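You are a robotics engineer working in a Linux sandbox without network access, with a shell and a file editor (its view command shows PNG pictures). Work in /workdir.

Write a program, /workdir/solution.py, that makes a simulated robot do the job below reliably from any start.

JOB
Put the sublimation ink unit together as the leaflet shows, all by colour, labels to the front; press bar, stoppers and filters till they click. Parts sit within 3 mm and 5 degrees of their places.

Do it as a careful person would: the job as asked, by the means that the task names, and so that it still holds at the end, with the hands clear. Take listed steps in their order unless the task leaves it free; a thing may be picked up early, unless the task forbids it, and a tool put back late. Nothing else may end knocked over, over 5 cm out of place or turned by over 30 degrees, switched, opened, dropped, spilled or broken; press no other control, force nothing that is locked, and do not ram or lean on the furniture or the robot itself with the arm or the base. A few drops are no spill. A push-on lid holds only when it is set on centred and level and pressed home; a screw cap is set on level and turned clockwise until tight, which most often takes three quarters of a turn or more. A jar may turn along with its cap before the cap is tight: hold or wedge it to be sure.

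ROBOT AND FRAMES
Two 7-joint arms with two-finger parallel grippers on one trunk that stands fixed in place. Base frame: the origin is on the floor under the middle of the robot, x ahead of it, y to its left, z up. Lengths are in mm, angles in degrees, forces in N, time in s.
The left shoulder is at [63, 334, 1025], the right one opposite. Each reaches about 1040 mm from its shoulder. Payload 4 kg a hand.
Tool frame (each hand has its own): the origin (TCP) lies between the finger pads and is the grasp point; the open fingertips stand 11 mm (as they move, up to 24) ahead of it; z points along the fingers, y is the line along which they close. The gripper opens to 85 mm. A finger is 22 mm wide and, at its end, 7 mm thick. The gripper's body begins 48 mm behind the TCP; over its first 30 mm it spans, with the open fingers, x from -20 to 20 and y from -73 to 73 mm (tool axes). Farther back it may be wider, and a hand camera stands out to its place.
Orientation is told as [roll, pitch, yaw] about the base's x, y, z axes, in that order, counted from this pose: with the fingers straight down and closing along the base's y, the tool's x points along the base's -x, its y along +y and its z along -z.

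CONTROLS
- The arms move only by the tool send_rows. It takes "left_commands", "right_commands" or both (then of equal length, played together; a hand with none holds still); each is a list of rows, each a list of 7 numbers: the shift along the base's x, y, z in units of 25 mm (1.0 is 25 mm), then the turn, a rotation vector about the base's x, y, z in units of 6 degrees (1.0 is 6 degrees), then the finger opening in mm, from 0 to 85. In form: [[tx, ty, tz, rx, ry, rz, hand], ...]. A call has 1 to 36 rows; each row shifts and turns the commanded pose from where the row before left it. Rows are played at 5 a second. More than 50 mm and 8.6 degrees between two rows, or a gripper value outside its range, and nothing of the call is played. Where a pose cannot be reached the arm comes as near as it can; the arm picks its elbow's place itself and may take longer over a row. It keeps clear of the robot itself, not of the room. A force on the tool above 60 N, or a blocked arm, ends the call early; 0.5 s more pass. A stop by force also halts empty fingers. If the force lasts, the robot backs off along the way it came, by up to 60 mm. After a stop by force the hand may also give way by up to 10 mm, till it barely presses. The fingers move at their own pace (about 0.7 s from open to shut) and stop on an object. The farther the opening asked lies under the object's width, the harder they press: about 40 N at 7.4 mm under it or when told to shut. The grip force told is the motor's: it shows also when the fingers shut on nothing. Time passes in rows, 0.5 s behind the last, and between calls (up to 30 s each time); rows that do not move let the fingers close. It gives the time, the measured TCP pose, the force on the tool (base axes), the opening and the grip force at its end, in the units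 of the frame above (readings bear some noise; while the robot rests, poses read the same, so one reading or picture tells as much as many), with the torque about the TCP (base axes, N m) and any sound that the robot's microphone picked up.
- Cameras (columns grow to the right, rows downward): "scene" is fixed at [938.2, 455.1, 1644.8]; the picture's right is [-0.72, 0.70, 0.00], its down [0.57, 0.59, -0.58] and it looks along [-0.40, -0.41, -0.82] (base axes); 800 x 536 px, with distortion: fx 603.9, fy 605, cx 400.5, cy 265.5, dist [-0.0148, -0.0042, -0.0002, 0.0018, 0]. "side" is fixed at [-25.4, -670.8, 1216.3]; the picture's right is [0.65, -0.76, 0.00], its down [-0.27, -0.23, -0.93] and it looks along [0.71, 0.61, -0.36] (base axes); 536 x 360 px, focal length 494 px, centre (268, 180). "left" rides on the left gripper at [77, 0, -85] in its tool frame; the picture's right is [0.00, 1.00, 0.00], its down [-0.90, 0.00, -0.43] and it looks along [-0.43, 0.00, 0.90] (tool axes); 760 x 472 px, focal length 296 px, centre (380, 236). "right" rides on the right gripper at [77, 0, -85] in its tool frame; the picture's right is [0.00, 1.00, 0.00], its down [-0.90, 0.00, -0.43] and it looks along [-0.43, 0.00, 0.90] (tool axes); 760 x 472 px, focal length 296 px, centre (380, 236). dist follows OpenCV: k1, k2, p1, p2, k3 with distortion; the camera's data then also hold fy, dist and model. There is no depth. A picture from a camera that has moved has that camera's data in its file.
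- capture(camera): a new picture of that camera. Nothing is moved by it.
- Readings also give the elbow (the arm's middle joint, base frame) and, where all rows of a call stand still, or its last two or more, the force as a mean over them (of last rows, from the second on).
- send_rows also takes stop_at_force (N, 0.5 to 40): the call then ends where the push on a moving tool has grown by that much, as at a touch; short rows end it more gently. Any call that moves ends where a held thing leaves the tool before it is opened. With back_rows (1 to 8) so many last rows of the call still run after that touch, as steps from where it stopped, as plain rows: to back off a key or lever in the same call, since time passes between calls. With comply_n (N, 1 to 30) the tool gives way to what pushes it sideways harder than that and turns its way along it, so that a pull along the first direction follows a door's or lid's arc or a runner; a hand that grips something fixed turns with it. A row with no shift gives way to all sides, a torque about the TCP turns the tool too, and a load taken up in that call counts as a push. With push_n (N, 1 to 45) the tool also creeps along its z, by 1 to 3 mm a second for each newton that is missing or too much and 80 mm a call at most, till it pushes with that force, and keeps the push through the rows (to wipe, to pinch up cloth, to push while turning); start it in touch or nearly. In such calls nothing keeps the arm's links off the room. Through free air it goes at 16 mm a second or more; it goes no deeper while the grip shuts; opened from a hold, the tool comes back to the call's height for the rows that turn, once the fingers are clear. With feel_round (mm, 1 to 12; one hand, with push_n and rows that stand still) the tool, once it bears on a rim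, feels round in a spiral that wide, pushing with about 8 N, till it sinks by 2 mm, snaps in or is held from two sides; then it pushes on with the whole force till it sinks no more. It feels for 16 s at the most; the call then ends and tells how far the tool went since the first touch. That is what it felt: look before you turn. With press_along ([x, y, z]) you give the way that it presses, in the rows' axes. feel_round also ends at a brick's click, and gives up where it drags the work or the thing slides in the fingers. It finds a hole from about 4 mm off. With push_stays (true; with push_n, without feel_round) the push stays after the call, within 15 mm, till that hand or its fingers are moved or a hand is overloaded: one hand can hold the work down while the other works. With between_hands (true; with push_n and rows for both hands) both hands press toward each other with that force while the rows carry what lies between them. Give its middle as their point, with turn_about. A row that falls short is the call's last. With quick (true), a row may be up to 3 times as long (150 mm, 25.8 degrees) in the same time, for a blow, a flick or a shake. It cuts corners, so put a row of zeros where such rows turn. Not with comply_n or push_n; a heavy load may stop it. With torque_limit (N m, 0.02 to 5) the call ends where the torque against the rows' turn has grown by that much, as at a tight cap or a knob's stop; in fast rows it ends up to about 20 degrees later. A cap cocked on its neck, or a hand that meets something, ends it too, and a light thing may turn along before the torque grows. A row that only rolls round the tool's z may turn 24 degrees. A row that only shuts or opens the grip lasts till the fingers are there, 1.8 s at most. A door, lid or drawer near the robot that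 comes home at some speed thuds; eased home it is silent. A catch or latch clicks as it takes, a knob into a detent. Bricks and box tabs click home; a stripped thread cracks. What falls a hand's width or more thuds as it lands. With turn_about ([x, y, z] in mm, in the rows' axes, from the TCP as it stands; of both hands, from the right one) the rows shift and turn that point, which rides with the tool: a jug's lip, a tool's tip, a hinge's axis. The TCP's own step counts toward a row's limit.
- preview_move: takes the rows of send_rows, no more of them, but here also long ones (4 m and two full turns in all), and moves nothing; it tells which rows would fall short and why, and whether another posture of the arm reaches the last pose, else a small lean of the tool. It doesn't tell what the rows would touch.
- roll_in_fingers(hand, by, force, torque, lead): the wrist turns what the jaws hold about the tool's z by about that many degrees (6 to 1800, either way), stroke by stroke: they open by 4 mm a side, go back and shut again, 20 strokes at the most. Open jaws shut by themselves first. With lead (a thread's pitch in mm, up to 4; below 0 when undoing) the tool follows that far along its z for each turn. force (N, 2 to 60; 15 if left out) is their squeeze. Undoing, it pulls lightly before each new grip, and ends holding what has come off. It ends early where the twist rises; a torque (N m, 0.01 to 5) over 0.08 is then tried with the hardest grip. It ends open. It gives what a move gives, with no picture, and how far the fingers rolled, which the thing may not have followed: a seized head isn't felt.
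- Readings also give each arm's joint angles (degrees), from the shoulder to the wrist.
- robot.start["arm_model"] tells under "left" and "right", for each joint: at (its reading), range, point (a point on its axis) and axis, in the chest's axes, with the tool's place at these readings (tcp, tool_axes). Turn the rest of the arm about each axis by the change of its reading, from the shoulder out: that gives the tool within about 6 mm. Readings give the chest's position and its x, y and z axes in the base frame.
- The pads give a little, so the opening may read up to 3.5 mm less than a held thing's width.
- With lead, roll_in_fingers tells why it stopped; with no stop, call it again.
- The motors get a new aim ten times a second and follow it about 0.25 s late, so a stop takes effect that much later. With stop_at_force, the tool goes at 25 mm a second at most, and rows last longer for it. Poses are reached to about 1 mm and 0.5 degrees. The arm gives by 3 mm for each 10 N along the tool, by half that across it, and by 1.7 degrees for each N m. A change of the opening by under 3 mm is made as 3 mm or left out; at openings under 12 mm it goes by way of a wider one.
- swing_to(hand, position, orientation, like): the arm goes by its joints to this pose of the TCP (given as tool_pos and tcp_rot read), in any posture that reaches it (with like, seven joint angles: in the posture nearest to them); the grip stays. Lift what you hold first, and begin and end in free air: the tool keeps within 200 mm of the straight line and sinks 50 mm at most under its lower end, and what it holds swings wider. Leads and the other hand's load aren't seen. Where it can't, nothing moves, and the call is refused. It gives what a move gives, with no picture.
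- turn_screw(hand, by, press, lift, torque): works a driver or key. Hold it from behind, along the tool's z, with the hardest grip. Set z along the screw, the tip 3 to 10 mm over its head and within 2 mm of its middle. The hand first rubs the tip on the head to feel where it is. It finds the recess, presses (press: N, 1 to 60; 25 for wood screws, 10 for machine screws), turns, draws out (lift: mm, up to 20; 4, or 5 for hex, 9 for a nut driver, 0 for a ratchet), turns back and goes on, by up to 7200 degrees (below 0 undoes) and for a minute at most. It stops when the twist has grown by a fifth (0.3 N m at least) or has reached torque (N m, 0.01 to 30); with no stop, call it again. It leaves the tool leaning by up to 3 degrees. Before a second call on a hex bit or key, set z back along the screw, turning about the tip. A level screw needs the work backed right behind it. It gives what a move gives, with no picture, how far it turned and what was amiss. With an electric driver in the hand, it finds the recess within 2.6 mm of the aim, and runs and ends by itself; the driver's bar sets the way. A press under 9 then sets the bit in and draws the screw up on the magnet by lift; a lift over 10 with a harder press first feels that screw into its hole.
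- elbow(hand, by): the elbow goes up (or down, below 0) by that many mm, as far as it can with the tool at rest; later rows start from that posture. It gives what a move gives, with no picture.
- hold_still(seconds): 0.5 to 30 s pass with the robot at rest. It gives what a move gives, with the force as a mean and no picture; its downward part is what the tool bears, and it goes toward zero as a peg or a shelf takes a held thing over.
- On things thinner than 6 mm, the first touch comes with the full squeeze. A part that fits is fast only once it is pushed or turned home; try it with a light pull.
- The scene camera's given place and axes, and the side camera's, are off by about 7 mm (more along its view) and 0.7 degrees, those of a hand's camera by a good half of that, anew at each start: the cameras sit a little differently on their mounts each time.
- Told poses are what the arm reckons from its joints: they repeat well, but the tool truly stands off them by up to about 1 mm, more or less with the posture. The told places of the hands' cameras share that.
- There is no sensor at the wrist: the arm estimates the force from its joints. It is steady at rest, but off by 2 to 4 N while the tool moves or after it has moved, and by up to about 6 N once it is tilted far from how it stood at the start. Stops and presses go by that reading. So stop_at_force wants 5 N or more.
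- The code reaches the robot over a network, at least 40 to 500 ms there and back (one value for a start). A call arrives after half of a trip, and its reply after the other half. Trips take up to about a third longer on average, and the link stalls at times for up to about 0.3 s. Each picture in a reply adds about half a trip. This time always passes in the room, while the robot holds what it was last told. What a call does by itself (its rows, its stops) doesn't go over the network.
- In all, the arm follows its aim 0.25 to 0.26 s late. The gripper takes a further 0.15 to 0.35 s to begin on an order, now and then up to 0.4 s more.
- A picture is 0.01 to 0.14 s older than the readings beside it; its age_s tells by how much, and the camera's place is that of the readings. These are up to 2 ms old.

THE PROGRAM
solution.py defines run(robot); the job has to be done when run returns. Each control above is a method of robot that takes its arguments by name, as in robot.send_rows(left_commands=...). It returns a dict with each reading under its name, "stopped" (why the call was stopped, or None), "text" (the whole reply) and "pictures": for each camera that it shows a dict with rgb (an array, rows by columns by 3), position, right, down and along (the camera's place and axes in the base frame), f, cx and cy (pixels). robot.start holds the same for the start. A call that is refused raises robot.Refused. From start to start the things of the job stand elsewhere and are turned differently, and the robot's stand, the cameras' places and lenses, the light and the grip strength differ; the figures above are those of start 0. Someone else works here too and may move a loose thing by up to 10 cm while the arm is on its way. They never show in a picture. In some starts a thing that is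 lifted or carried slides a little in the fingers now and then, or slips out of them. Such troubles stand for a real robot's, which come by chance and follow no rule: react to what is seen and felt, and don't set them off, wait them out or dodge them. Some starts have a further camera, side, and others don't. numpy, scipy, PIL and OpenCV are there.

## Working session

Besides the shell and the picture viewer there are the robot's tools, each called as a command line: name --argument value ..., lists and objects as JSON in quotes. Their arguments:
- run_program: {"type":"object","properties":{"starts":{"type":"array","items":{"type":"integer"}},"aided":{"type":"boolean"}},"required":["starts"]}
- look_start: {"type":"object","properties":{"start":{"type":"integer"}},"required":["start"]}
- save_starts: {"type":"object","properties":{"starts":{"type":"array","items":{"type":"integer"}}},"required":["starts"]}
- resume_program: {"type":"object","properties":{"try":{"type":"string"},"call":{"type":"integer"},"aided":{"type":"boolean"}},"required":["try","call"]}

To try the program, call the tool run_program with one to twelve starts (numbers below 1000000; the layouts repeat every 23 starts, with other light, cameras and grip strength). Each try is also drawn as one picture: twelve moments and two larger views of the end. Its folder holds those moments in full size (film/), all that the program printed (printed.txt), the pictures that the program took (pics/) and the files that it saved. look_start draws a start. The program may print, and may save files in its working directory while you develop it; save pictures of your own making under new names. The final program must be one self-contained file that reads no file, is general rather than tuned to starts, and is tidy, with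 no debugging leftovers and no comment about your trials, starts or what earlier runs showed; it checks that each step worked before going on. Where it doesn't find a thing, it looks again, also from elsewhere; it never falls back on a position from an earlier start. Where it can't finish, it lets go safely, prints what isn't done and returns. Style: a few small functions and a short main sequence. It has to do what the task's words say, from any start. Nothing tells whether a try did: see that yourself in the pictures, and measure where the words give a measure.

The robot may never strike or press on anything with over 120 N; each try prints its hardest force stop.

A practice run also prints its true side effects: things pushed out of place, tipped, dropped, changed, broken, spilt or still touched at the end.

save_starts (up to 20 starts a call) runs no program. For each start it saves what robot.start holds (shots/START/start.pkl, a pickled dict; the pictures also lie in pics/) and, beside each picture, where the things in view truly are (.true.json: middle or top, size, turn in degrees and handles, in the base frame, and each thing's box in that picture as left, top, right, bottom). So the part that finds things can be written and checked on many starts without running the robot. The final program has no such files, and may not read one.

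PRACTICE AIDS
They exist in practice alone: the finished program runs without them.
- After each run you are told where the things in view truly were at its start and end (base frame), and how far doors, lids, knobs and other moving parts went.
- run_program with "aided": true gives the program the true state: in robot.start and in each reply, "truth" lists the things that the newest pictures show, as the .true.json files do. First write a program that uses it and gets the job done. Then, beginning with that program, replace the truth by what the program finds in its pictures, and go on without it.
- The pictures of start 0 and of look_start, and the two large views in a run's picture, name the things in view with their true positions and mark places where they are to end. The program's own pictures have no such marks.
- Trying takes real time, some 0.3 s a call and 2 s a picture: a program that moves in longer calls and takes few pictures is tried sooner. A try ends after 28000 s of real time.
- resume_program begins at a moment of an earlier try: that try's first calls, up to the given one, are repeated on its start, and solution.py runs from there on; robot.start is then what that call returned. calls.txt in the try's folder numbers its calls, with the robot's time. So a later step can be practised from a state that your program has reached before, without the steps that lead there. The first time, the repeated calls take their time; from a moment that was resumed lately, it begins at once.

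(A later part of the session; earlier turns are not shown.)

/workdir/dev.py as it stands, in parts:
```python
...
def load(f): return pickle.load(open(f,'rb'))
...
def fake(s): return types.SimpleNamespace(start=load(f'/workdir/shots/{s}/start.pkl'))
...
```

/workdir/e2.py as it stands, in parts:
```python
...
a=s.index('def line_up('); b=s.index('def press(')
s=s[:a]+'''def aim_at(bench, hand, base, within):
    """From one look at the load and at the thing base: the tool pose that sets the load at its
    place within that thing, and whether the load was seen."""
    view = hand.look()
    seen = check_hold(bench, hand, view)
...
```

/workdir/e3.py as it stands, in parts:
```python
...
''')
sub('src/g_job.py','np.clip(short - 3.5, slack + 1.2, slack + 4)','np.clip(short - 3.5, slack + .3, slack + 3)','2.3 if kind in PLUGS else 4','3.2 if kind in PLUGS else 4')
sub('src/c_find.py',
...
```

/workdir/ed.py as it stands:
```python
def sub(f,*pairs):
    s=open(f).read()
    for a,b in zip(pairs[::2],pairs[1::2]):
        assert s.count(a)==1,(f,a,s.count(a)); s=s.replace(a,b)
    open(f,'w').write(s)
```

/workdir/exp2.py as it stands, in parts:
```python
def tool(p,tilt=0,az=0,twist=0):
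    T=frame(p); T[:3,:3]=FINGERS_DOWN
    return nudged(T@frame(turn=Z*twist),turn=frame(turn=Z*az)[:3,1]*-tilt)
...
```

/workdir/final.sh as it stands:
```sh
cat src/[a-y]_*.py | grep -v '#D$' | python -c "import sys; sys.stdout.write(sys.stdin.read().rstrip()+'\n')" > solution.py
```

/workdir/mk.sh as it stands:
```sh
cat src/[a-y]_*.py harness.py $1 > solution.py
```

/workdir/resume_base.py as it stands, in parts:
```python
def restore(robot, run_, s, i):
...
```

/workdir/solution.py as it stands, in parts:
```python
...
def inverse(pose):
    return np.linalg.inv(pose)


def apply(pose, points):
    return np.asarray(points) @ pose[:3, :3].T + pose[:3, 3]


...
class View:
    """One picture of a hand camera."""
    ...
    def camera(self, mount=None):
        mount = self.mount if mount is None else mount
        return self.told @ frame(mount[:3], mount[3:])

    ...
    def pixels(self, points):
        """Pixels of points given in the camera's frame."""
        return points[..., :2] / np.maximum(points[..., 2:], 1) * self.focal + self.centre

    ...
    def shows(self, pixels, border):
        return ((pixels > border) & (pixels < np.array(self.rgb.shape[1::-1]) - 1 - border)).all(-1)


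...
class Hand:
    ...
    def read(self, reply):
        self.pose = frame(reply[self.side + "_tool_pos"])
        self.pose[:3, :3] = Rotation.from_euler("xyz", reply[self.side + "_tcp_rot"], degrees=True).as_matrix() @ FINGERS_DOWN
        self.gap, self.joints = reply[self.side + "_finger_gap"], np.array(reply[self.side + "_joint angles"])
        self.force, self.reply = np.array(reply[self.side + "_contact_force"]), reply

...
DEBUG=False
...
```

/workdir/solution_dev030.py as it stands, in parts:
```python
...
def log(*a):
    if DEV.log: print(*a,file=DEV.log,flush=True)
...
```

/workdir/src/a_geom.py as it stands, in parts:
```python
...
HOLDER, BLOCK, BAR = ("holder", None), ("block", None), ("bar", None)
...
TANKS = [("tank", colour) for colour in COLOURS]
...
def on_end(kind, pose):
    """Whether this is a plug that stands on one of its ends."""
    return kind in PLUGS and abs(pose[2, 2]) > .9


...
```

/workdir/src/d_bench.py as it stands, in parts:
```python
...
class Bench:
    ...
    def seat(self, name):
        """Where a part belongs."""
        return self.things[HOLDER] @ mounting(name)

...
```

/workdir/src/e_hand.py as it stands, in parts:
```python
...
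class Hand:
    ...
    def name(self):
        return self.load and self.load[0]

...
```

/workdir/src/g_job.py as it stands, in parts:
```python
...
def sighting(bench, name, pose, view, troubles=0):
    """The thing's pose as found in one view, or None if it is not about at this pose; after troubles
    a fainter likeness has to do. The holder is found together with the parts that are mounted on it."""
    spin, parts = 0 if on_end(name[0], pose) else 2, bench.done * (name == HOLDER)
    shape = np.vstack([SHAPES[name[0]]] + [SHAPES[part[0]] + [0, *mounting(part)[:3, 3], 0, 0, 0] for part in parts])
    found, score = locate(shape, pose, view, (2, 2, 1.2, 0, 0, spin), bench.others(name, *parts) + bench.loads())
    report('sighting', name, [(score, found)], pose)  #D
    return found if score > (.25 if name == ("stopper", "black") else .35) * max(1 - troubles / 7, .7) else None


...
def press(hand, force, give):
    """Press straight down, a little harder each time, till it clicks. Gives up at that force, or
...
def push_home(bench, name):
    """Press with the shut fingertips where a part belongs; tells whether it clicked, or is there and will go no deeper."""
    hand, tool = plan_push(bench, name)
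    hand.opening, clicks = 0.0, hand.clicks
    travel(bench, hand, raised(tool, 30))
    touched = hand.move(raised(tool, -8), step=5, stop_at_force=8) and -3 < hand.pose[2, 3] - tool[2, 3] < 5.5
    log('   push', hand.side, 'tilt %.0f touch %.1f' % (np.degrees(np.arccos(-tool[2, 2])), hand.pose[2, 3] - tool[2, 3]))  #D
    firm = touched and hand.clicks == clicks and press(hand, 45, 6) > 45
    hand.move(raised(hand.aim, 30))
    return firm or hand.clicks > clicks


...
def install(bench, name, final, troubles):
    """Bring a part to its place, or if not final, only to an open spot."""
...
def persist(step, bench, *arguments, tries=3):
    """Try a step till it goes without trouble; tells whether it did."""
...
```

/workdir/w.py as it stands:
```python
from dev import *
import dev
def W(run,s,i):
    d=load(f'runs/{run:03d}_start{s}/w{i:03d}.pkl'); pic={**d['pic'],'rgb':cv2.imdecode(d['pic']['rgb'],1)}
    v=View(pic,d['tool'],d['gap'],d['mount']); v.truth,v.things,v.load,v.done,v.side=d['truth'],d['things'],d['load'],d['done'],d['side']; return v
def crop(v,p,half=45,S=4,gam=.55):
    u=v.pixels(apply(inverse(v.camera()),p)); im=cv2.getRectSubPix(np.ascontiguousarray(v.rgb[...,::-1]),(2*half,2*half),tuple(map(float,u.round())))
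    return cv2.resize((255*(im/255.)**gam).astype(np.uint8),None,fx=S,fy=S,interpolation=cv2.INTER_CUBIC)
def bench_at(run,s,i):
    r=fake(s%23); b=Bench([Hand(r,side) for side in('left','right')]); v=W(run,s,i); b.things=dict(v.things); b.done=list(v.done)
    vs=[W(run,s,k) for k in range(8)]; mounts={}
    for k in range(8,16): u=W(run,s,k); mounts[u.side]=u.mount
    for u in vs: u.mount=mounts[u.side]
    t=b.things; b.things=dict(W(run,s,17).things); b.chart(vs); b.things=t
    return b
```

```bash
cd /workdir && python - <<'E'
from ed import sub
sub('src/g_job.py','''    spin, parts = 0 if on_end(name[0], pose) else 2, bench.done * (name == HOLDER)
''','''    spin, parts = (.35, bench.done) if name == HOLDER else (0 if on_end(name[0], pose) else 2, [])
''','''press(hand, 45, 6) > 45
''','''press(hand, 45, 6) > 45 and hand.pose[2, 3] < tool[2, 3] + 2.5
''')
E
cat resume_base.py; ls -t x_*.py | head -2; cat $(ls -t x_*.py | head -1); grep -h -A40 " push .* touch [0-9]" runs/03[3-8]_start*/log.txt | awk '/push/{if(l)print l; print; l=""; on=1; next} /press z/{if(on)l=$0; next} {on=0} END{print l}' | cut -c1-90; grep -n "^ *\(29[0-9]\|30[0-9]\|31[0-9]\)\b" runs/038_start199/calls.txt | cut -c1-140 | head -5; head -3 runs/038_start199/calls.txt; grep -n "t 5[0-9][0-9]\." runs/038_start199/moves.txt | cut -c1-110 | sed -n '8,60p' | awk 'NR%3==0'
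```

```text
def restore(robot, run_, s, i):
    import types
    st=pickle.load(open(f'/workdir/shots/{s%23}/start.pkl','rb'))
    hands=[Hand(types.SimpleNamespace(start=st),side) for side in("left","right")]; bench=Bench(hands)
    def W(k):
        d=pickle.load(open(f'/workdir/runs/{run_:03d}_start{s}/w{k:03d}.pkl','rb')); d['view']=View({**d['pic'],'rgb':cv2.imdecode(d['pic']['rgb'],1)},d['tool'],d['gap'],d['mount']); return d
    mounts={d['side']:d['mount'] for d in map(W,range(8,16))}; d=W(i)
    for h in hands:
        h.robot=robot; h.read(robot.start); h.aim=h.pose; h.mount[:]=mounts[h.side]; h.opening=float(round(h.gap)); h.parked=h.side!=d['side']
        if h.side==d['side'] and d['load']: h.load=d['load']; h.opening=float(round(h.gap+.5)-9)
    vs=[W(k) for k in range(8)]
    for u in vs: u['view'].mount=mounts[u['side']]
    bench.things=dict(W(17)['things']); bench.chart([u['view'] for u in vs]); bench.things=dict(d['things']); bench.done=list(d['done']); bench.handled=list(ORDER)
    dev_start(bench); DEV.truth=d['truth']
    return bench,[h for h in hands if h.side==d['side']][0]
x_c.py
x_b.py

def lean_of(plan): return np.degrees(np.arccos(np.clip(-plan.grip[2,2],-1,1)))
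def truth_state(hand, name):
    hand.look(); t=DEV.truth[name]; tank=DEV.truth[('tank','cyan')]
    seat=tank@inverse(mounting(('tank','cyan')))@mounting((name[0],'cyan'))
    return (t-seat)[:3,3], np.degrees(np.arccos(min(1,t[2,2])))
def trials(bench, name, low, high, cases):
    inspect(bench,name); ways=grips(name[0]); seat=bench.seat((name[0],'cyan')); targets=alike(name[0],seat)
    plans=[p for p in options(bench,name,targets,[stances(bench,h,name,targets,ways,1) for h in bench.hands],True) if low<=lean_of(p)<=high]
    plan=min(plans,key=lambda p:p.cost); hand=plan.hand; log('PLAN',title(name),hand.side,plan.cost,lean_of(plan))
    take(bench,name,plan); within=inverse(bench.things[HOLDER])@plan.target
    tool=line_up(bench,hand,HOLDER,within,7,0)
    u=(hand.pose-hand.pose@hand.lens)[:3,3]; log('sight',u); u[2]=0; u/=np.linalg.norm(u); B=np.array([u,np.cross(Z,u),Z])
    for du,dv,r in cases:
        d,tilt=truth_state(hand,name); tool=nudged(hand.aim,0); tool[:3,3]=hand.pose[:3,3]-d+B.T@[du,dv,0]
        hand.move(raised(tool,10)); free=hand.force[2]
        for _ in range(2):
            if hand.pose[2, 3] > tool[2, 3] + (2.3 if hand.force[2] < free + 3 else 7): hand.move(raised(tool, -1), step=10, stop_at_force=8)
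        h=hand.pose[2,3]-tool[2,3]; d1,t1=truth_state(hand,name); s='T %s tilt0 %.0f h %.1f true %s %.0f'%((du,dv,r),tilt,h,B@d1,t1)
        if h>2.3 and r:
            t0=hand.reply['clock']; said=hand.play([hand.aim]*2,push_n=10,feel_round=r,press_along=[0,0,-1]); t0=hand.reply['clock']-t0; h=B@(hand.pose-tool)[:3,3]; hand.settle()
            d1,t1=truth_state(hand,name); s+=' | felt %s %.0fs true %s %.0f %s'%(h,t0,B@d1,t1,(said or '')[30:60])
        log(s)
        if hand.clicks: log('clicked'); break
        hand.move(raised(hand.aim,tool[2,3]+11-hand.aim[2,3]))
        if t1>12:
            t=DEV.truth[name]; axis=np.cross(t[:3,2],Z); hand.move(nudged(raised(hand.aim,4),turn=axis/np.linalg.norm(axis)*t1*.8)); log('righted')
    travel(bench,hand,raised(hand.aim,40)); empty_hands(bench)

def run(robot):
    bench = Bench([Hand(robot, side) for side in ("left", "right")])
    dev_start(bench)
    persist(survey, bench)
    persist(install,bench,('tank','cyan'),True)
    cases=[(1,0,3),(-1,0,3),(0,1.2,3),(1.7,0,3),(-1.7,0,3),(0,-1.7,3),(2.4,0,3),(-2.4,0,3),(0,2.4,3),(2.4,0,2),(-2.4,0,2),(3.2,0,3),(-3.2,0,3),(2.4,0,5),(-2.4,0,5),(4,0,3),(-4,0,3),(4,0,5),(-4,0,5),(5.5,0,0),(-5.5,0,0)]
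    for name,low,high in ((('filter','cyan'),75,120),(('filter','yellow'),0,30),(('stopper','yellow'),75,120)):
        try: trials(bench,name,low,high,cases)
        except (Trouble,ValueError) as e: log('TROUBLE',e); back_off(bench,name); empty_hands(bench)
   push left tilt 0 touch 1.0
   press z -1.4 aim -20.0 [-6.5  4.1 25.4] snap drift 0.4
   push left tilt 12 touch 1.5
   press z -1.6 aim -20.0 [-5.1  2.6 22.3] snap drift 0.9
   push left tilt 0 touch 1.9
   press z -1.3 aim -20.0 [-7.   2.1 22.8] snap drift 0.5
   push left tilt 0 touch 2.0
   press z -1.5 aim -17.5 [-7.6  2.8 22.4] snap drift 0.7
   push right tilt 24 touch 3.3
   press z -1.7 aim -25.0 [-9.3 -5.1 21.9] snap drift 0.4
   push right tilt 12 touch 1.8
   press z -2.0 aim -15.0 [-3.4 -0.6 15.5] snap drift 0.8
   push left tilt 12 touch 2.5
   press z -1.6 aim -20.0 [-8.1  3.6 20.8] snap drift 0.7
   push left tilt 12 touch 2.4
   press z -1.6 aim -20.0 [-5.5  4.  21.8] snap drift 0.1
   push left tilt 0 touch 1.3
   press z -1.4 aim -20.0 [-7.8  3.6 24.1] snap drift 0.6
   push left tilt 0 touch 5.1
   press z -0.2 aim -37.5 [-10.    4.4  45.7] None drift 2.8
   push left tilt 0 touch 1.8
   press z -1.2 aim -20.0 [-5.5  5.2 24.7] snap drift 0.7
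   push left tilt 0 touch 1.9
   press z -1.4 aim -20.0 [-10.5   2.9  24.4] snap drift 0.6
   push left tilt 0 touch 2.1
   press z -1.5 aim -20.0 [-7.4  2.7 23.8] snap drift 0.4
   push left tilt 0 touch 1.8
   press z -1.4 aim -20.0 [-7.7  5.5 23.8] snap drift 0.2
290:290 497.6 s send_rows
291:291 499.6 s send_rows
292:292 500.8 s send_rows
293:293 502.5 s send_rows
294:294 505.2 s swing_to
1 0.9 s send_rows
2 5.4 s swing_to
3 9.8 s swing_to
246:w57 r t 519.6 p [649.5 155.9 882.6] aim-p [0. 0. 0.] F [-5.3  2.8 -2. ] gap 22.0 ff 41.4 q [61, 72, 1, 75,
249:w57 r t 533.2 p [648.  156.5 877.8] aim-p [0. 0. 0.] F [-4.9  2.  -1. ] gap 22.0 ff 41.7 q [62, 74, 2, 74,
252:w57 r t 536.4 p [648.2 156.7 877.7] aim-p [-0.2 -0.2 -7.4] F [-7.   0.4  7.6] gap 22.0 ff 41.3 q [62, 75, 
255:w57 r t 539.5 p [648.6 157.2 877.5] aim-p [ -0.6  -0.7 -14.7] F [-7.8 -0.1 15.3] gap 22.0 ff 40.9 q [62, 7
258:w57 r t 542.7 p [648.7 157.3 877.2] aim-p [ -0.7  -0.8 -21.9] F [-9.9 -2.2 22.3] gap 22.0 ff 41.6 q [62, 7
261:w57 r t 545.8 p [648.9 157.5 876.6] aim-p [ -0.9  -1.  -28.8] F [-12.2  -3.7  29. ] gap 22.4 ff 41.7 q [62
264:w57 r t 549.0 p [648.9 157.5 875.8] aim-p [ -0.9  -1.  -35.5] F [-15.4  -6.2  37.4] gap 22.4 ff 41.7 q [63
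267:w57 r t 552.1 p [648.8 157.3 875.9] aim-p [0.  0.  0.1] F [-4.9  2.6 -1. ] gap 26.8 ff 0.0 q [63, 77, 4, 7
270:w57 r t 557.5 p [ 726.8  153.5 1123. ] aim-p [ 0.3  0.2 -0.4] F [-3.9  1.3 -0.1] gap 26.8 ff 0.1 q [48, 42
273:w57 r t 566.1 p [ 308.4 -324.5 1221.2] aim-p [-0.2  0.   0.2] F [-4.5  0.4 -1. ] gap 26.8 ff 0.0 q [2, -26
276:w57 l t 571.4 p [ 525.5  257.2 1162.6] aim-p [-0.3  0.1 -0.5] F [-1.2 -0.1 -1. ] gap 0.0 ff 30.5 q [9, 12,
279:w57 l t 577.0 p [672.1 154.8 914.3] aim-p [0. 0. 0.] F [ 0.1  0.4 -0.4] gap 0.0 ff 30.5 q [16, 51, 0, 50, 
282:w57 l t 580.1 p [672.5 154.5 914.3] aim-p [-0.4  0.3 -7.5] F [-1.   1.9  7.6] gap 0.0 ff 30.7 q [16, 51, 0
285:w57 l t 583.3 p [674.1 154.9 914. ] aim-p [ -2.   -0.1 -14.7] F [-4.3  2.5 17.4] gap 0.0 ff 30.8 q [16, 51
288:w57 l t 586.5 p [674.1 155.  913.9] aim-p [ -2.   -0.2 -22.1] F [-5.2  3.1 26.4] gap 0.0 ff 31.4 q [16, 51
291:w57 l t 589.7 p [674.8 154.9 914.1] aim-p [ -2.7  -0.1 -29.8] F [-8.8  4.3 36.7] gap 0.0 ff 31.8 q [16, 51
294:w57 l t 592.8 p [674.9 154.9 914.1] aim-p [ -2.8  -0.1 -37.3] F [-10.    4.4  45.7] gap 0.0 ff 31.8 q [16,
```

```bash
cd /workdir && awk '$2>590 && $2<600' runs/038_start199/calls.txt; awk '$2>486 && $2<494' runs/037_start195/calls.txt; cat > x_d.py <<'E'

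def run(robot):
    bench,hand=restore(robot,38,199,56)
    bench.handled=set(TANKS+[BAR]); bench.offered={BAR}
    for h in bench.hands: h.load=None; h.parked=h.side=='right'; h.opening=float(round(h.gap))
    bench.things[BAR]=bench.seat(BAR)
    for t in range(1,4):
        try: install(bench,BAR,True,t); break
        except Trouble as e: log('TROUBLE',e); print(e)
    persist(withdraw,bench); print(bench.done)
E
sh mk.sh "resume_base.py x_d.py"
```

```text
349 590.7 s send_rows
350 591.8 s send_rows
351 592.8 s send_rows
352 593.9 s send_rows
353 594.9 s send_rows
354 595.9 s send_rows
355 598.4 s swing_to
309 486.9 s send_rows
310 487.7 s swing_to
311 489.1 s send_rows
312 490.2 s send_rows
313 491.1 s send_rows
```

resume_program --try "runs/038_start199" --call 354

```text
start 199: the program ran to its end; ended at 701 s after 82 calls; force stops 0; side effects: none; picture: runs/039_start199/film.png
truly, at the start (base frame, mm): ink tank holder middle [675.0, 123.0, 808.0], turned -89.0 degrees; cyan ink tank middle [516.0, 295.0, 804.0], turned -96.0 degrees; magenta ink tank middle [535.0, 381.0, 804.0], turned 20.0 degrees; yellow ink tank middle [691.0, 307.0, 804.0], turned 171.0 degrees; black ink tank middle [610.0, 384.0, 804.0], turned -143.0 degrees; retaining bar middle [464.0, 148.0, 766.0], turned -105.0 degrees; cyan fill stopper middle [509.0, -76.0, 775.0], turned -90.0 degrees; magenta fill stopper middle [475.0, -206.0, 767.0], turned 77.0 degrees; yellow fill stopper middle [703.0, -48.0, 767.0], turned 35.0 degrees; black fill stopper middle [538.0, 161.0, 767.0], turned 71.0 degrees; cyan air filter middle [624.0, -46.0, 768.0], turned -4.0 degrees; magenta air filter middle [622.0, -132.0, 768.0], turned 4.0 degrees; yellow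 air filter middle [581.0, 276.0, 768.0], turned 18.0 degrees; black air filter middle [466.0, -24.0, 768.0], turned -8.0 degrees; plug block middle [530.0, -55.0, 766.0], turned -90.0 degrees; leaflet middle [633.0, -385.0, 893.0], turned -100.0 degrees
truly, at the end (base frame, mm): ink tank holder middle [675.0, 123.0, 808.0], turned -89.0 degrees; cyan ink tank middle [672.0, 217.0, 811.0], turned -90.0 degrees; magenta ink tank middle [673.0, 175.0, 811.0], turned -89.0 degrees; yellow ink tank middle [673.0, 134.0, 811.0], turned -89.0 degrees; black ink tank middle [674.0, 91.0, 811.0], turned -89.0 degrees; retaining bar middle [673.0, 155.0, 866.0], turned 91.0 degrees; cyan fill stopper middle [509.0, -76.0, 775.0], turned -90.0 degrees; magenta fill stopper middle [475.0, -206.0, 767.0], turned 77.0 degrees; yellow fill stopper middle [703.0, -48.0, 767.0], turned 35.0 degrees; black fill stopper middle [538.0, 161.0, 767.0], turned 71.0 degrees; cyan air filter middle [624.0, -46.0, 768.0], turned -4.0 degrees; magenta air filter middle [622.0, -132.0, 768.0], turned 4.0 degrees; yellow air filter middle [581.0, 276.0, 768.0], turned 18.0 degrees; black air filter middle [569.0, 131.0, 768.0], turned 18.0 degrees
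truly, parts that move: sticky roll turns from 0 (shut) to 360 (open) degrees: 0 at the start, 0 to 0 on the way, 0 at the end
[('tank', 'cyan'), ('tank', 'magenta'), ('tank', 'yellow'), ('tank', 'black'), ('bar', None)]
```

```bash
cd /workdir && cp -r src src_old8 && sh final.sh && python - <<'E'
import ast,re,builtins
s=open('solution.py').read(); t=ast.parse(s)
print(len(s.split('\n')),'lines; longest',max(map(len,s.split('\n'))))
names=[n.id for n in ast.walk(t) if isinstance(n,ast.Name) and isinstance(n.ctx,ast.Load)]+[n.attr for n in ast.walk(t) if isinstance(n,ast.Attribute)]
defs={n.name for n in ast.walk(t) if isinstance(n,(ast.FunctionDef,ast.ClassDef))}
stores={n.id for n in ast.walk(t) if isinstance(n,ast.Name) and isinstance(n.ctx,ast.Store)}
args={a.arg for n in ast.walk(t) if isinstance(n,ast.arguments) for a in n.args+n.kwonlyargs+[x for x in (n.vararg,n.kwarg) if x]}
imps={a.asname or a.name for n in ast.walk(t) if isinstance(n,(ast.Import,ast.ImportFrom)) for a in n.names}
exc={n.name for n in ast.walk(t) if isinstance(n,ast.ExceptHandler) and n.name}
print('unused',sorted((defs|stores|imps)-set(names)))
print('undefined',sorted({n.id for n in ast.walk(t) if isinstance(n,ast.Name)}-defs-stores-args-imps-exc-set(dir(builtins))))
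print([(n.name,n.end_lineno-n.lineno+1) for n in ast.walk(t) if isinstance(n,ast.FunctionDef) and n.end_lineno-n.lineno>21])
print(re.findall(r'.*(?:DEBUG|dev_|\blog\(|report\(|open\(|pickle|truth|#D).*',s))
E
grep -n "#" solution.py | grep -v -- "-----" | cut -c1-190
```

```text
1590 lines; longest 147
unused ['_', '__init__', 'run']
undefined []
[('outline', 29), ('fit', 23), ('guesses', 28), ('plan_move', 24)]
['    shades = np.log(image + 12)']
104:# Where a part may come to lie if it falls: on what, at which point, and within what reach of it.
111:# Faces to pinch: closing axis, width, from and to what height the face runs, and trial places for
112:# the pad (height of its lowest corner, how far its leading corner passes the thing's axis).
218:GLARE = .3  # pixels by which bright areas may seem to spread into dark ones
220:        "wood": (35, 30, .07)}  # hue, its spread, and the tint that is too pale to count
434:# Places on each kind of thing that show its paint from any side; None stands for its ink colour.
447:# How each kind may rest: the turn from upright, the height of its origin, and the paint all round it.
512:    scale = 1.3 if paints[0][0] == "glossy" else .7 if paints[-1][0] == "wood" else 1  # by how well it stands out there
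543:    for rest in (rest for rest in rests if name[1] != "black" or rest[2, 2] > -.9):  # a black head alone is too faint a mark
601:LOW, TALL, WIDE = 60, 275, 144  # heights allowed for unknown things, and the width from which one counts as tall
607:        self.handled, self.offered, self.done = set(), set(), []  # taken up, brought over their places, home
764:    if kind in PLUGS:  # by its two ends, where a lying plug cannot be had by its sides
920:HEADROOM = TABLE + 150  # the height over which hand and load travel
1024:SLACKS = {12: 0, 6: 1.5}  # how much wider than a thing the fingers may open to take it, and at what cost
1025:HOVER, DROP = 50, 2.5  # how high the hand waits over a thing, and how far a plug may drop when let go
1026:SWEEP = 55  # how far the fingertips go to push a thing out of a corner
1027:EASY, REGRIP = 9, 3  # the cost up to which a move is made at once, and that of setting a thing down on the way
1183:SURE = {"holder": .25, "block": .25, "tank": .2, "bar": .25, "stopper": .2, "filter": .2}  # the least rating to believe
1320:ENTRY = {"tank": RIM - FLOOR, "bar": 9, "stopper": STEM, "filter": STEM}  # how far each part goes in
1342:        hold[2, 3] += .8 if name[0] == "stopper" else -.7  # closing fingers shift a lying plug a little
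1395:    may_wedge = hand.name() in TANKS and hand.gap < 40  # feeling would drive the fingers in between the tanks
```

run_program --starts '[203,204,205,206,207,208,209]'

```text
start 203: the program ran to its end; ended at 1629 s after 1022 calls; force stops 0; side effects: none; picture: runs/040_start203/film.png
truly, at the start (base frame, mm): ink tank holder middle [651.0, 52.0, 808.0], turned -88.0 degrees; cyan ink tank middle [493.0, 231.0, 804.0], turned -89.0 degrees; magenta ink tank middle [620.0, 390.0, 804.0], turned -178.0 degrees; yellow ink tank middle [686.0, 237.0, 804.0], turned -89.0 degrees; black ink tank middle [536.0, 312.0, 804.0], turned 155.0 degrees; retaining bar middle [529.0, 96.0, 779.0], turned -61.0 degrees; cyan fill stopper middle [703.0, -132.0, 767.0], turned -178.0 degrees; magenta fill stopper middle [595.0, -116.0, 767.0], turned -63.0 degrees; yellow fill stopper middle [635.0, -130.0, 767.0], turned -116.0 degrees; black fill stopper middle [597.0, -173.0, 767.0], turned -180.0 degrees; cyan air filter middle [464.0, -245.0, 768.0], turned 124.0 degrees; magenta air filter middle [551.0, -168.0, 780.0], turned -90.0 degrees; yellow air filter middle [551.0, -42.0, 780.0], turned -90.0 degrees; black air filter middle [468.0, -55.0, 768.0], turned -84.0 degrees; plug block middle [530.0, -105.0, 766.0], turned -90.0 degrees; leaflet middle [643.0, -435.0, 893.0], turned -104.0 degrees
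truly, at the end (base frame, mm): ink tank holder middle [651.0, 52.0, 808.0], turned -88.0 degrees; cyan ink tank middle [647.0, 147.0, 811.0], turned -88.0 degrees; magenta ink tank middle [649.0, 104.0, 811.0], turned -88.0 degrees; yellow ink tank middle [651.0, 62.0, 811.0], turned -88.0 degrees; black ink tank middle [652.0, 20.0, 811.0], turned -88.0 degrees; retaining bar middle [649.0, 83.0, 866.0], turned -88.0 degrees; cyan fill stopper middle [631.0, 146.0, 858.0], turned 170.0 degrees; magenta fill stopper middle [633.0, 103.0, 858.0], turned -175.0 degrees; yellow fill stopper middle [635.0, 61.0, 858.0], turned 179.0 degrees; black fill stopper middle [636.0, 19.0, 858.0], turned -172.0 degrees; cyan air filter middle [663.0, 147.0, 863.0], turned -177.0 degrees; magenta air filter middle [665.0, 104.0, 863.0], turned 172.0 degrees; yellow air filter middle [667.0, 62.0, 863.0], turned -89.0 degrees; black air filter middle [668.0, 20.0, 863.0], turned 62.0 degrees; window sash middle [292.0, 593.0, 1545.0], turned to 0.0 degrees (shut 0.0, open 80.0)
truly, parts that move: window sash turns from 0 (shut) to 80 (open) degrees: 0 at the start, 0 to 0 on the way, 0 at the end; sticky roll turns from 0 (shut) to 360 (open) degrees: 0 at the start, 0 to 0 on the way, 0 at the end
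yellow stopper: stopped in row 2 (right hand): the held thing left the tool; the commanded pose is now the measured one
yellow stopper: the fingers did not close on it
yellow stopper: stopped in row 2 (right hand): the held thing left the tool; the commanded pose is now the measured one
yellow stopper: the fingers did not close on it
The unit is assembled.

start 204: the program ran to its end; ended at 3101 s after 1987 calls; force stops 0; side effects: none; picture: runs/040_start204/film.png
truly, at the start (base frame, mm): ink tank holder middle [771.0, 43.0, 808.0], turned -92.0 degrees; cyan ink tank middle [622.0, 230.0, 804.0], turned -73.0 degrees; magenta ink tank middle [733.0, 324.0, 804.0], turned 170.0 degrees; yellow ink tank middle [727.0, 236.0, 804.0], turned -86.0 degrees; black ink tank middle [622.0, 324.0, 804.0], turned -129.0 degrees; retaining bar middle [625.0, 108.0, 779.0], turned -62.0 degrees; cyan fill stopper middle [553.0, -103.0, 767.0], turned -173.0 degrees; magenta fill stopper middle [615.0, -24.0, 775.0], turned -89.0 degrees; yellow fill stopper middle [777.0, -144.0, 767.0], turned 52.0 degrees; black fill stopper middle [615.0, -66.0, 775.0], turned -89.0 degrees; cyan air filter middle [657.0, -65.0, 780.0], turned -89.0 degrees; magenta air filter middle [659.0, -149.0, 780.0], turned -89.0 degrees; yellow air filter middle [568.0, -18.0, 768.0], turned -57.0 degrees; black air filter middle [718.0, -154.0, 768.0], turned 92.0 degrees; plug block middle [637.0, -86.0, 766.0], turned -89.0 degrees
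truly, at the end (base frame, mm): ink tank holder middle [771.0, 43.0, 808.0], turned -92.0 degrees; cyan ink tank middle [774.0, 138.0, 811.0], turned -92.0 degrees; magenta ink tank middle [772.0, 95.0, 811.0], turned -92.0 degrees; yellow ink tank middle [771.0, 54.0, 811.0], turned -92.0 degrees; black ink tank middle [770.0, 11.0, 811.0], turned -92.0 degrees; retaining bar middle [771.0, 75.0, 866.0], turned -92.0 degrees; cyan fill stopper middle [758.0, 139.0, 858.0], turned 162.0 degrees; magenta fill stopper middle [756.0, 96.0, 858.0], turned -18.0 degrees; yellow fill stopper middle [755.0, 55.0, 858.0], turned 132.0 degrees; black fill stopper middle [754.0, 12.0, 858.0], turned -83.0 degrees; cyan air filter middle [658.0, -65.0, 780.0], turned -90.0 degrees; magenta air filter middle [788.0, 95.0, 863.0], turned 86.0 degrees; yellow air filter middle [714.0, 8.0, 775.0], turned -63.0 degrees; black air filter middle [718.0, -154.0, 768.0], turned 92.0 degrees; window sash middle [392.0, 593.0, 1545.0], turned to 0.0 degrees (shut 0.0, open 80.0)
truly, parts that move: window sash turns from 0 (shut) to 80 (open) degrees: 0 at the start, 0 to 0 on the way, 0 at the end; sticky roll turns from 0 (shut) to 360 (open) degrees: 0 at the start, 0 to 0 on the way, 0 at the end
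magenta filter: it slipped out of the fingers
yellow filter: it slipped out of the fingers
yellow filter: the yellow filter was not found
yellow filter: the yellow filter was not found
yellow filter: the yellow filter was not found
yellow filter: the yellow filter was not found
yellow filter: the yellow filter was not found
yellow filter: the yellow filter was not found
yellow filter: the yellow filter was not found
Not done: yellow filter, cyan filter, black filter

start 205: the program ran to its end; ended at 1300 s after 738 calls; force stops 0; side effects: none; picture: runs/040_start205/film.png
truly, at the start (base frame, mm): ink tank holder middle [687.0, 39.0, 808.0], turned -91.0 degrees; cyan ink tank middle [573.0, 249.0, 804.0], turned -105.0 degrees; magenta ink tank middle [548.0, 333.0, 804.0], turned 14.0 degrees; yellow ink tank middle [651.0, 246.0, 804.0], turned -41.0 degrees; black ink tank middle [784.0, 106.0, 804.0], turned -94.0 degrees; retaining bar middle [575.0, 108.0, 779.0], turned -62.0 degrees; cyan fill stopper middle [559.0, -126.0, 775.0], turned -90.0 degrees; magenta fill stopper middle [520.0, -221.0, 767.0], turned 39.0 degrees; yellow fill stopper middle [516.0, -116.0, 767.0], turned 46.0 degrees; black fill stopper middle [751.0, -26.0, 767.0], turned 151.0 degrees; cyan air filter middle [721.0, -161.0, 768.0], turned 62.0 degrees; magenta air filter middle [651.0, -165.0, 768.0], turned -160.0 degrees; yellow air filter middle [502.0, -159.0, 768.0], turned 145.0 degrees; black air filter middle [601.0, -126.0, 780.0], turned -90.0 degrees; plug block middle [580.0, -105.0, 766.0], turned -90.0 degrees; leaflet middle [693.0, -435.0, 893.0], turned -104.0 degrees
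truly, at the end (base frame, mm): ink tank holder middle [687.0, 39.0, 808.0], turned -91.0 degrees; cyan ink tank middle [688.0, 133.0, 811.0], turned -91.0 degrees; magenta ink tank middle [687.0, 91.0, 811.0], turned -91.0 degrees; yellow ink tank middle [686.0, 50.0, 811.0], turned -91.0 degrees; black ink tank middle [686.0, 8.0, 811.0], turned -90.0 degrees; retaining bar middle [686.0, 71.0, 866.0], turned 89.0 degrees; cyan fill stopper middle [672.0, 133.0, 858.0], turned -171.0 degrees; magenta fill stopper middle [671.0, 92.0, 858.0], turned 150.0 degrees; yellow fill stopper middle [670.0, 50.0, 858.0], turned 151.0 degrees; black fill stopper middle [670.0, 8.0, 858.0], turned 151.0 degrees; cyan air filter middle [704.0, 133.0, 863.0], turned 166.0 degrees; magenta air filter middle [703.0, 91.0, 863.0], turned 11.0 degrees; yellow air filter middle [702.0, 49.0, 863.0], turned 147.0 degrees; black air filter middle [702.0, 7.0, 863.0], turned -180.0 degrees; window handle middle [144.0, 519.0, 1407.0], turned to 0.0 degrees (shut 0.0, open 90.0); window sash middle [342.0, 593.0, 1545.0], turned to 0.0 degrees (shut 0.0, open 80.0)
truly, parts that move: window handle turns from 0 (shut) to 90 (open) degrees: 0 at the start, 0 to 0 on the way, 0 at the end; window sash turns from 0 (shut) to 80 (open) degrees: 0 at the start, 0 to 0 on the way, 0 at the end; sticky roll turns from 0 (shut) to 360 (open) degrees: 0 at the start, 0 to 0 on the way, 0 at the end
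The unit is assembled.

start 206: the program ran to its end; ended at 1269 s after 781 calls; force stops 0; side effects: none; picture: runs/040_start206/film.png
truly, at the start (base frame, mm): ink tank holder middle [691.0, 38.0, 808.0], turned -90.0 degrees; cyan ink tank middle [588.0, 259.0, 804.0], turned -106.0 degrees; magenta ink tank middle [785.0, 52.0, 804.0], turned -176.0 degrees; yellow ink tank middle [747.0, 227.0, 804.0], turned 106.0 degrees; black ink tank middle [762.0, 373.0, 804.0], turned 80.0 degrees; retaining bar middle [579.0, 114.0, 779.0], turned -60.0 degrees; cyan fill stopper middle [514.0, -123.0, 767.0], turned -130.0 degrees; magenta fill stopper middle [508.0, -10.0, 767.0], turned -81.0 degrees; yellow fill stopper middle [559.0, -166.0, 775.0], turned -90.0 degrees; black fill stopper middle [752.0, 115.0, 767.0], turned 78.0 degrees; cyan air filter middle [520.0, -59.0, 768.0], turned -68.0 degrees; magenta air filter middle [717.0, -168.0, 768.0], turned 4.0 degrees; yellow air filter middle [644.0, -137.0, 768.0], turned -97.0 degrees; black air filter middle [601.0, -124.0, 780.0], turned -90.0 degrees; plug block middle [581.0, -103.0, 766.0], turned -90.0 degrees
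truly, at the end (base frame, mm): ink tank holder middle [691.0, 38.0, 808.0], turned -90.0 degrees; cyan ink tank middle [691.0, 134.0, 811.0], turned -90.0 degrees; magenta ink tank middle [691.0, 91.0, 811.0], turned -90.0 degrees; yellow ink tank middle [691.0, 48.0, 811.0], turned -90.0 degrees; black ink tank middle [691.0, 7.0, 811.0], turned -90.0 degrees; retaining bar middle [690.0, 70.0, 866.0], turned -90.0 degrees; cyan fill stopper middle [675.0, 134.0, 858.0], turned -124.0 degrees; magenta fill stopper middle [675.0, 91.0, 858.0], turned 171.0 degrees; yellow fill stopper middle [675.0, 48.0, 858.0], turned -31.0 degrees; black fill stopper middle [675.0, 7.0, 858.0], turned -149.0 degrees; cyan air filter middle [707.0, 133.0, 863.0], turned -179.0 degrees; magenta air filter middle [707.0, 91.0, 863.0], turned 1.0 degrees; yellow air filter middle [707.0, 48.0, 863.0], turned -42.0 degrees; black air filter middle [707.0, 7.0, 863.0], turned 179.0 degrees; window sash middle [342.0, 593.0, 1545.0], turned to 0.0 degrees (shut 0.0, open 80.0)
truly, parts that move: window sash turns from 0 (shut) to 80 (open) degrees: 0 at the start, 0 to 0 on the way, 0 at the end; sticky roll turns from 0 (shut) to 360 (open) degrees: 0 at the start, 0 to 0 on the way, 0 at the end
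black stopper: the black stopper was not found
The unit is assembled.

start 207: the program ran to its end; ended at 1530 s after 869 calls; force stops 0; side effects: none; picture: runs/040_start207/film.png
truly, at the start (base frame, mm): ink tank holder middle [696.0, 151.0, 808.0], turned -88.0 degrees; cyan ink tank middle [592.0, 320.0, 804.0], turned -112.0 degrees; magenta ink tank middle [787.0, 259.0, 804.0], turned 152.0 degrees; yellow ink tank middle [679.0, 345.0, 804.0], turned -78.0 degrees; black ink tank middle [621.0, 433.0, 804.0], turned 3.0 degrees; retaining bar middle [530.0, 231.0, 766.0], turned 89.0 degrees; cyan fill stopper middle [516.0, -41.0, 767.0], turned -27.0 degrees; magenta fill stopper middle [707.0, -65.0, 767.0], turned -127.0 degrees; yellow fill stopper middle [621.0, 145.0, 767.0], turned -179.0 degrees; black fill stopper middle [729.0, -24.0, 767.0], turned 136.0 degrees; cyan air filter middle [658.0, -50.0, 768.0], turned 55.0 degrees; magenta air filter middle [566.0, 171.0, 768.0], turned -153.0 degrees; yellow air filter middle [605.0, 105.0, 768.0], turned 8.0 degrees; black air filter middle [506.0, 93.0, 768.0], turned 27.0 degrees; plug block middle [580.0, -5.0, 766.0], turned -90.0 degrees
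truly, at the end (base frame, mm): ink tank holder middle [677.0, 129.0, 808.0], turned -88.0 degrees; cyan ink tank middle [672.0, 224.0, 811.0], turned -88.0 degrees; magenta ink tank middle [674.0, 182.0, 811.0], turned -88.0 degrees; yellow ink tank middle [675.0, 139.0, 811.0], turned -88.0 degrees; black ink tank middle [677.0, 98.0, 811.0], turned -88.0 degrees; retaining bar middle [674.0, 161.0, 866.0], turned 92.0 degrees; cyan fill stopper middle [656.0, 223.0, 858.0], turned 161.0 degrees; magenta fill stopper middle [658.0, 182.0, 858.0], turned 168.0 degrees; yellow fill stopper middle [659.0, 138.0, 858.0], turned -144.0 degrees; black fill stopper middle [661.0, 97.0, 858.0], turned -167.0 degrees; cyan air filter middle [688.0, 225.0, 863.0], turned 74.0 degrees; magenta air filter middle [690.0, 183.0, 863.0], turned 52.0 degrees; yellow air filter middle [691.0, 140.0, 863.0], turned 179.0 degrees; black air filter middle [693.0, 99.0, 863.0], turned -173.0 degrees
truly, parts that move: sticky roll turns from 0 (shut) to 360 (open) degrees: 0 at the start, 0 to 0 on the way, 0 at the end
cyan tank: the holder is not where it was
The unit is assembled.

start 208: the program ran to its end; ended at 1392 s after 878 calls; force stops 0; side effects: none; picture: runs/040_start208/film.png
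truly, at the start (base frame, mm): ink tank holder middle [691.0, 38.0, 808.0], turned -90.0 degrees; cyan ink tank middle [585.0, 225.0, 804.0], turned -86.0 degrees; magenta ink tank middle [738.0, 364.0, 804.0], turned -138.0 degrees; yellow ink tank middle [742.0, 257.0, 804.0], turned -81.0 degrees; black ink tank middle [595.0, 327.0, 804.0], turned 96.0 degrees; retaining bar middle [575.0, 108.0, 779.0], turned -62.0 degrees; cyan fill stopper middle [715.0, -152.0, 767.0], turned -28.0 degrees; magenta fill stopper middle [579.0, -20.0, 775.0], turned -89.0 degrees; yellow fill stopper middle [532.0, -167.0, 767.0], turned 11.0 degrees; black fill stopper middle [673.0, -150.0, 767.0], turned 40.0 degrees; cyan air filter middle [519.0, -68.0, 768.0], turned 50.0 degrees; magenta air filter middle [752.0, -84.0, 768.0], turned 117.0 degrees; yellow air filter middle [521.0, -17.0, 768.0], turned -72.0 degrees; black air filter middle [623.0, -103.0, 780.0], turned -89.0 degrees; plug block middle [601.0, -83.0, 766.0], turned -89.0 degrees
truly, at the end (base frame, mm): ink tank holder middle [691.0, 38.0, 808.0], turned -90.0 degrees; cyan ink tank middle [691.0, 133.0, 811.0], turned -90.0 degrees; magenta ink tank middle [691.0, 90.0, 811.0], turned -90.0 degrees; yellow ink tank middle [691.0, 48.0, 811.0], turned -90.0 degrees; black ink tank middle [691.0, 7.0, 811.0], turned -89.0 degrees; retaining bar middle [690.0, 70.0, 866.0], turned -90.0 degrees; cyan fill stopper middle [675.0, 133.0, 858.0], turned -88.0 degrees; magenta fill stopper middle [675.0, 90.0, 858.0], turned 0.0 degrees; yellow fill stopper middle [675.0, 48.0, 858.0], turned -164.0 degrees; black fill stopper middle [675.0, 7.0, 858.0], turned 149.0 degrees; cyan air filter middle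 [707.0, 133.0, 863.0], turned -172.0 degrees; magenta air filter middle [707.0, 90.0, 863.0], turned -13.0 degrees; yellow air filter middle [707.0, 49.0, 863.0], turned 11.0 degrees; black air filter middle [707.0, 7.0, 863.0], turned -168.0 degrees; window sash middle [342.0, 593.0, 1545.0], turned to 0.0 degrees (shut 0.0, open 80.0)
truly, parts that move: window sash turns from 0 (shut) to 80 (open) degrees: 0 at the start, 0 to 0 on the way, 0 at the end; sticky roll turns from 0 (shut) to 360 (open) degrees: 0 at the start, 0 to 0 on the way, 0 at the end
cyan stopper: stopped in row 2 (left hand): the held thing left the tool; the commanded pose is now the measured one
cyan stopper: the fingers did not close on it
The unit is assembled.

start 209: the program ran to its end; ended at 1771 s after 1082 calls; force stops 0; side effects: none; picture: runs/040_start209/film.png
truly, at the start (base frame, mm): ink tank holder middle [691.0, 138.0, 808.0], turned -90.0 degrees; cyan ink tank middle [572.0, 328.0, 804.0], turned -81.0 degrees; magenta ink tank middle [718.0, 397.0, 804.0], turned -124.0 degrees; yellow ink tank middle [720.0, 324.0, 804.0], turned 77.0 degrees; black ink tank middle [617.0, 448.0, 804.0], turned -52.0 degrees; retaining bar middle [575.0, 208.0, 779.0], turned -62.0 degrees; cyan fill stopper middle [754.0, -56.0, 767.0], turned -37.0 degrees; magenta fill stopper middle [516.0, 327.0, 767.0], turned 15.0 degrees; yellow fill stopper middle [517.0, -5.0, 767.0], turned -33.0 degrees; black fill stopper middle [761.0, 47.0, 767.0], turned 168.0 degrees; cyan air filter middle [611.0, 27.0, 780.0], turned -92.0 degrees; magenta air filter middle [701.0, -55.0, 768.0], turned -83.0 degrees; yellow air filter middle [517.0, -151.0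, 768.0], turned 129.0 degrees; black air filter middle [655.0, -40.0, 768.0], turned -99.0 degrees; leaflet middle [693.0, -335.0, 893.0], turned -104.0 degrees; plug block middle [589.0, 6.0, 766.0], turned -92.0 degrees
truly, at the end (base frame, mm): ink tank holder middle [691.0, 138.0, 808.0], turned -90.0 degrees; cyan ink tank middle [690.0, 233.0, 811.0], turned -91.0 degrees; magenta ink tank middle [690.0, 191.0, 811.0], turned -91.0 degrees; yellow ink tank middle [690.0, 149.0, 811.0], turned -90.0 degrees; black ink tank middle [690.0, 107.0, 811.0], turned -91.0 degrees; retaining bar middle [690.0, 170.0, 866.0], turned -90.0 degrees; cyan fill stopper middle [674.0, 233.0, 858.0], turned -104.0 degrees; magenta fill stopper middle [674.0, 191.0, 858.0], turned 48.0 degrees; yellow fill stopper middle [674.0, 149.0, 858.0], turned 165.0 degrees; black fill stopper middle [674.0, 107.0, 858.0], turned 150.0 degrees; cyan air filter middle [706.0, 233.0, 863.0], turned -72.0 degrees; magenta air filter middle [706.0, 190.0, 863.0], turned 59.0 degrees; yellow air filter middle [706.0, 149.0, 863.0], turned -101.0 degrees; black air filter middle [706.0, 107.0, 863.0], turned -179.0 degrees
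truly, parts that move: sticky roll turns from 0 (shut) to 360 (open) degrees: 0 at the start, -0.3 to 0 on the way, -0.3 at the end
magenta stopper: it slipped out of the fingers
cyan stopper: the cyan stopper is not where it was
cyan stopper: the fingers did not close on it
black stopper: it has shifted in the fingers
The unit is assembled.
```

```bash
cd /workdir; ls runs/040_start204; ls runs/040_start204/pics | wc -l; ls runs/040_start204/pics | tail -4; cat runs/040_start204/pics/$(ls runs/040_start204/pics | grep json | tail -1) | head -c 900
```

```text
calls.txt
film
film.png
pics
printed.txt
solution.py
676
987_right.json
987_right.png
997_left.json
997_left.png
{"position": [547.7, 122.2, 999.8], "right": [-0.0023, -1.0, 0.0007], "down": [-1.0, 0.0023, -0.0004], "along": [0.0004, -0.0007, -1.0], "f": 295.5, "cx": 380.0, "cy": 236.0, "age_s": 0.045}
```

View /workdir/runs/040_start204/film.png

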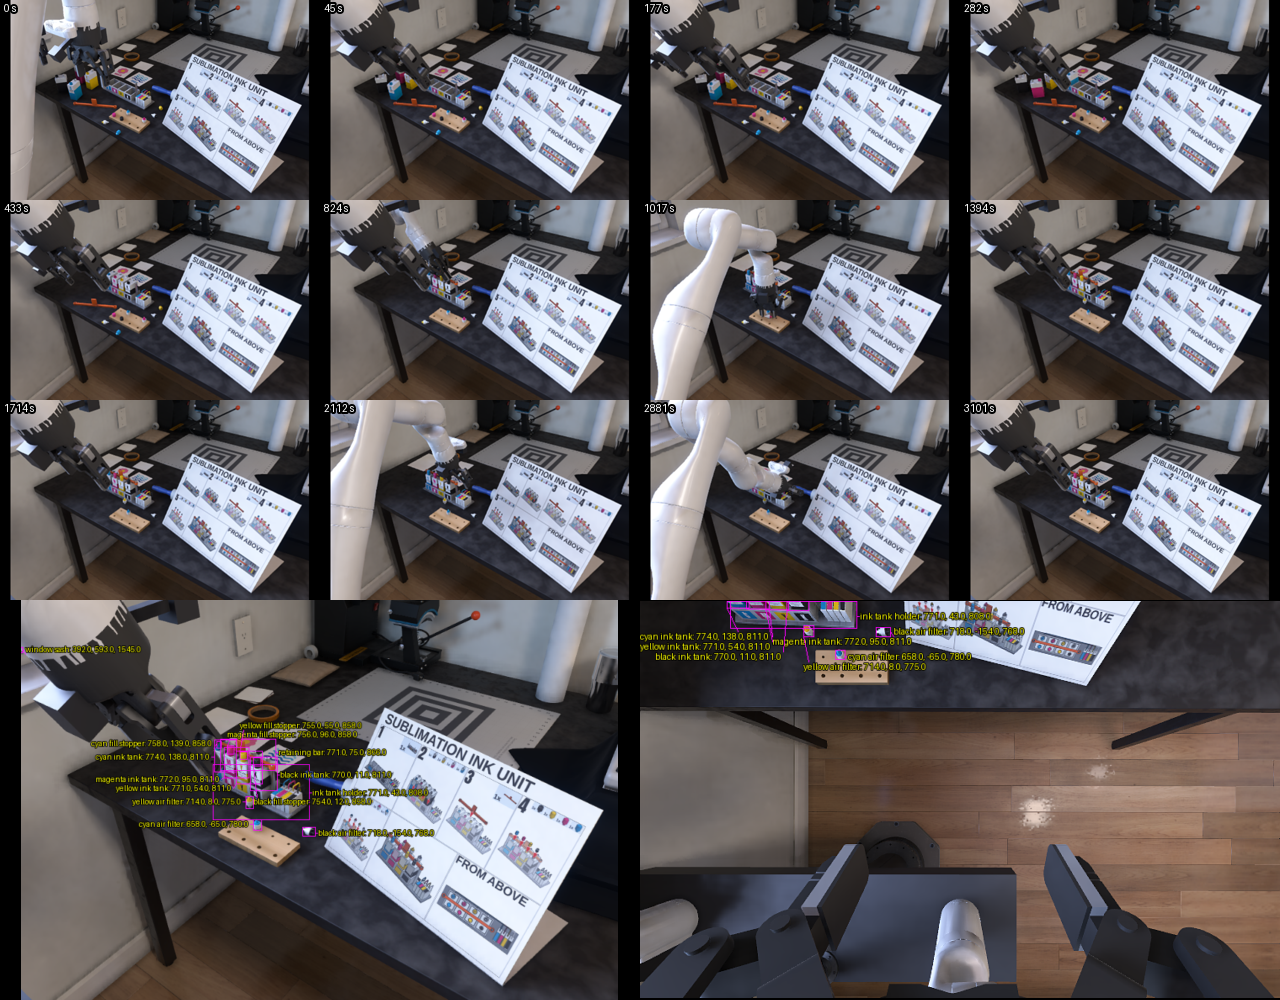

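```bash
cd /workdir && export OMP_NUM_THREADS=1 OPENBLAS_NUM_THREADS=1 && cp solution.py final_040.py && sh mk.sh && cat > k78.py <<'E'
from w import *
import json,re
def P(run,s):
    r=fake(s%23); hands={side:Hand(r,side) for side in('left','right')}; out=[]
    for f in sorted(glob.glob(f'runs/{run:03d}_start{s}/pics/*.json'),key=lambda f:int(re.search(r'(\d+)_\w+\.json',f)[1])):
        n,side=re.search(r'(\d+)_(\w+)\.json',f).groups()
        if side in hands: out.append((int(n),side,f))
    return hands,out
def V(hands,item,gap=85):
    n,side,f=item; pic=json.load(open(f)); pic['rgb']=np.ascontiguousarray(cv2.imread(f[:-4]+'png')[...,::-1]); h=hands[side]
    v=View(pic,np.eye(4),gap,h.mount); v.tool=v.told@inverse(h.lens); return v
if __name__=='__main__':
    hands,items=P(40,204); p=np.array([714,8,775.]); ims=[]
    for it in items[100:]:
        j=json.load(open(it[2])); d=np.array(j['position'])-p
        if np.linalg.norm(d)<240 and len(ims)<8:
            v=V(hands,it); u=v.pixels(apply(inverse(v.camera()),p))
            if v.shows(u,40) and u[1]<300: ims.append(crop(v,p,half=37,S=4)); print(it[:2],d.round())
    ims+=[ims[0]*0]*(8-len(ims)); cv2.imwrite('v/a.png',np.vstack([np.hstack(ims[:4]),np.hstack(ims[4:])]))
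    print([it[:2] for it in items[:22]])
E
python k78.py; cp final_040.py solution.py
```

```text
(722, 'left') [-19.  83. 104.]
(724, 'left') [-20.  84.  76.]
(733, 'left') [-11.  58. 132.]
(798, 'right') [ -80. -150.  104.]
(801, 'right') [ -79. -151.   77.]
(842, 'right') [-41.  82. 189.]
(846, 'right') [  36. -128.  188.]
(850, 'right') [-106.   -9.  189.]
[(0, 'left'), (0, 'right'), (13, 'left'), (19, 'left'), (24, 'left'), (30, 'left'), (38, 'right'), (44, 'right'), (49, 'right'), (56, 'right'), (61, 'right'), (66, 'right'), (70, 'right'), (75, 'right'), (86, 'left'), (91, 'left'), (95, 'left'), (100, 'left'), (105, 'left'), (109, 'left'), (114, 'left'), (118, 'left')]
```

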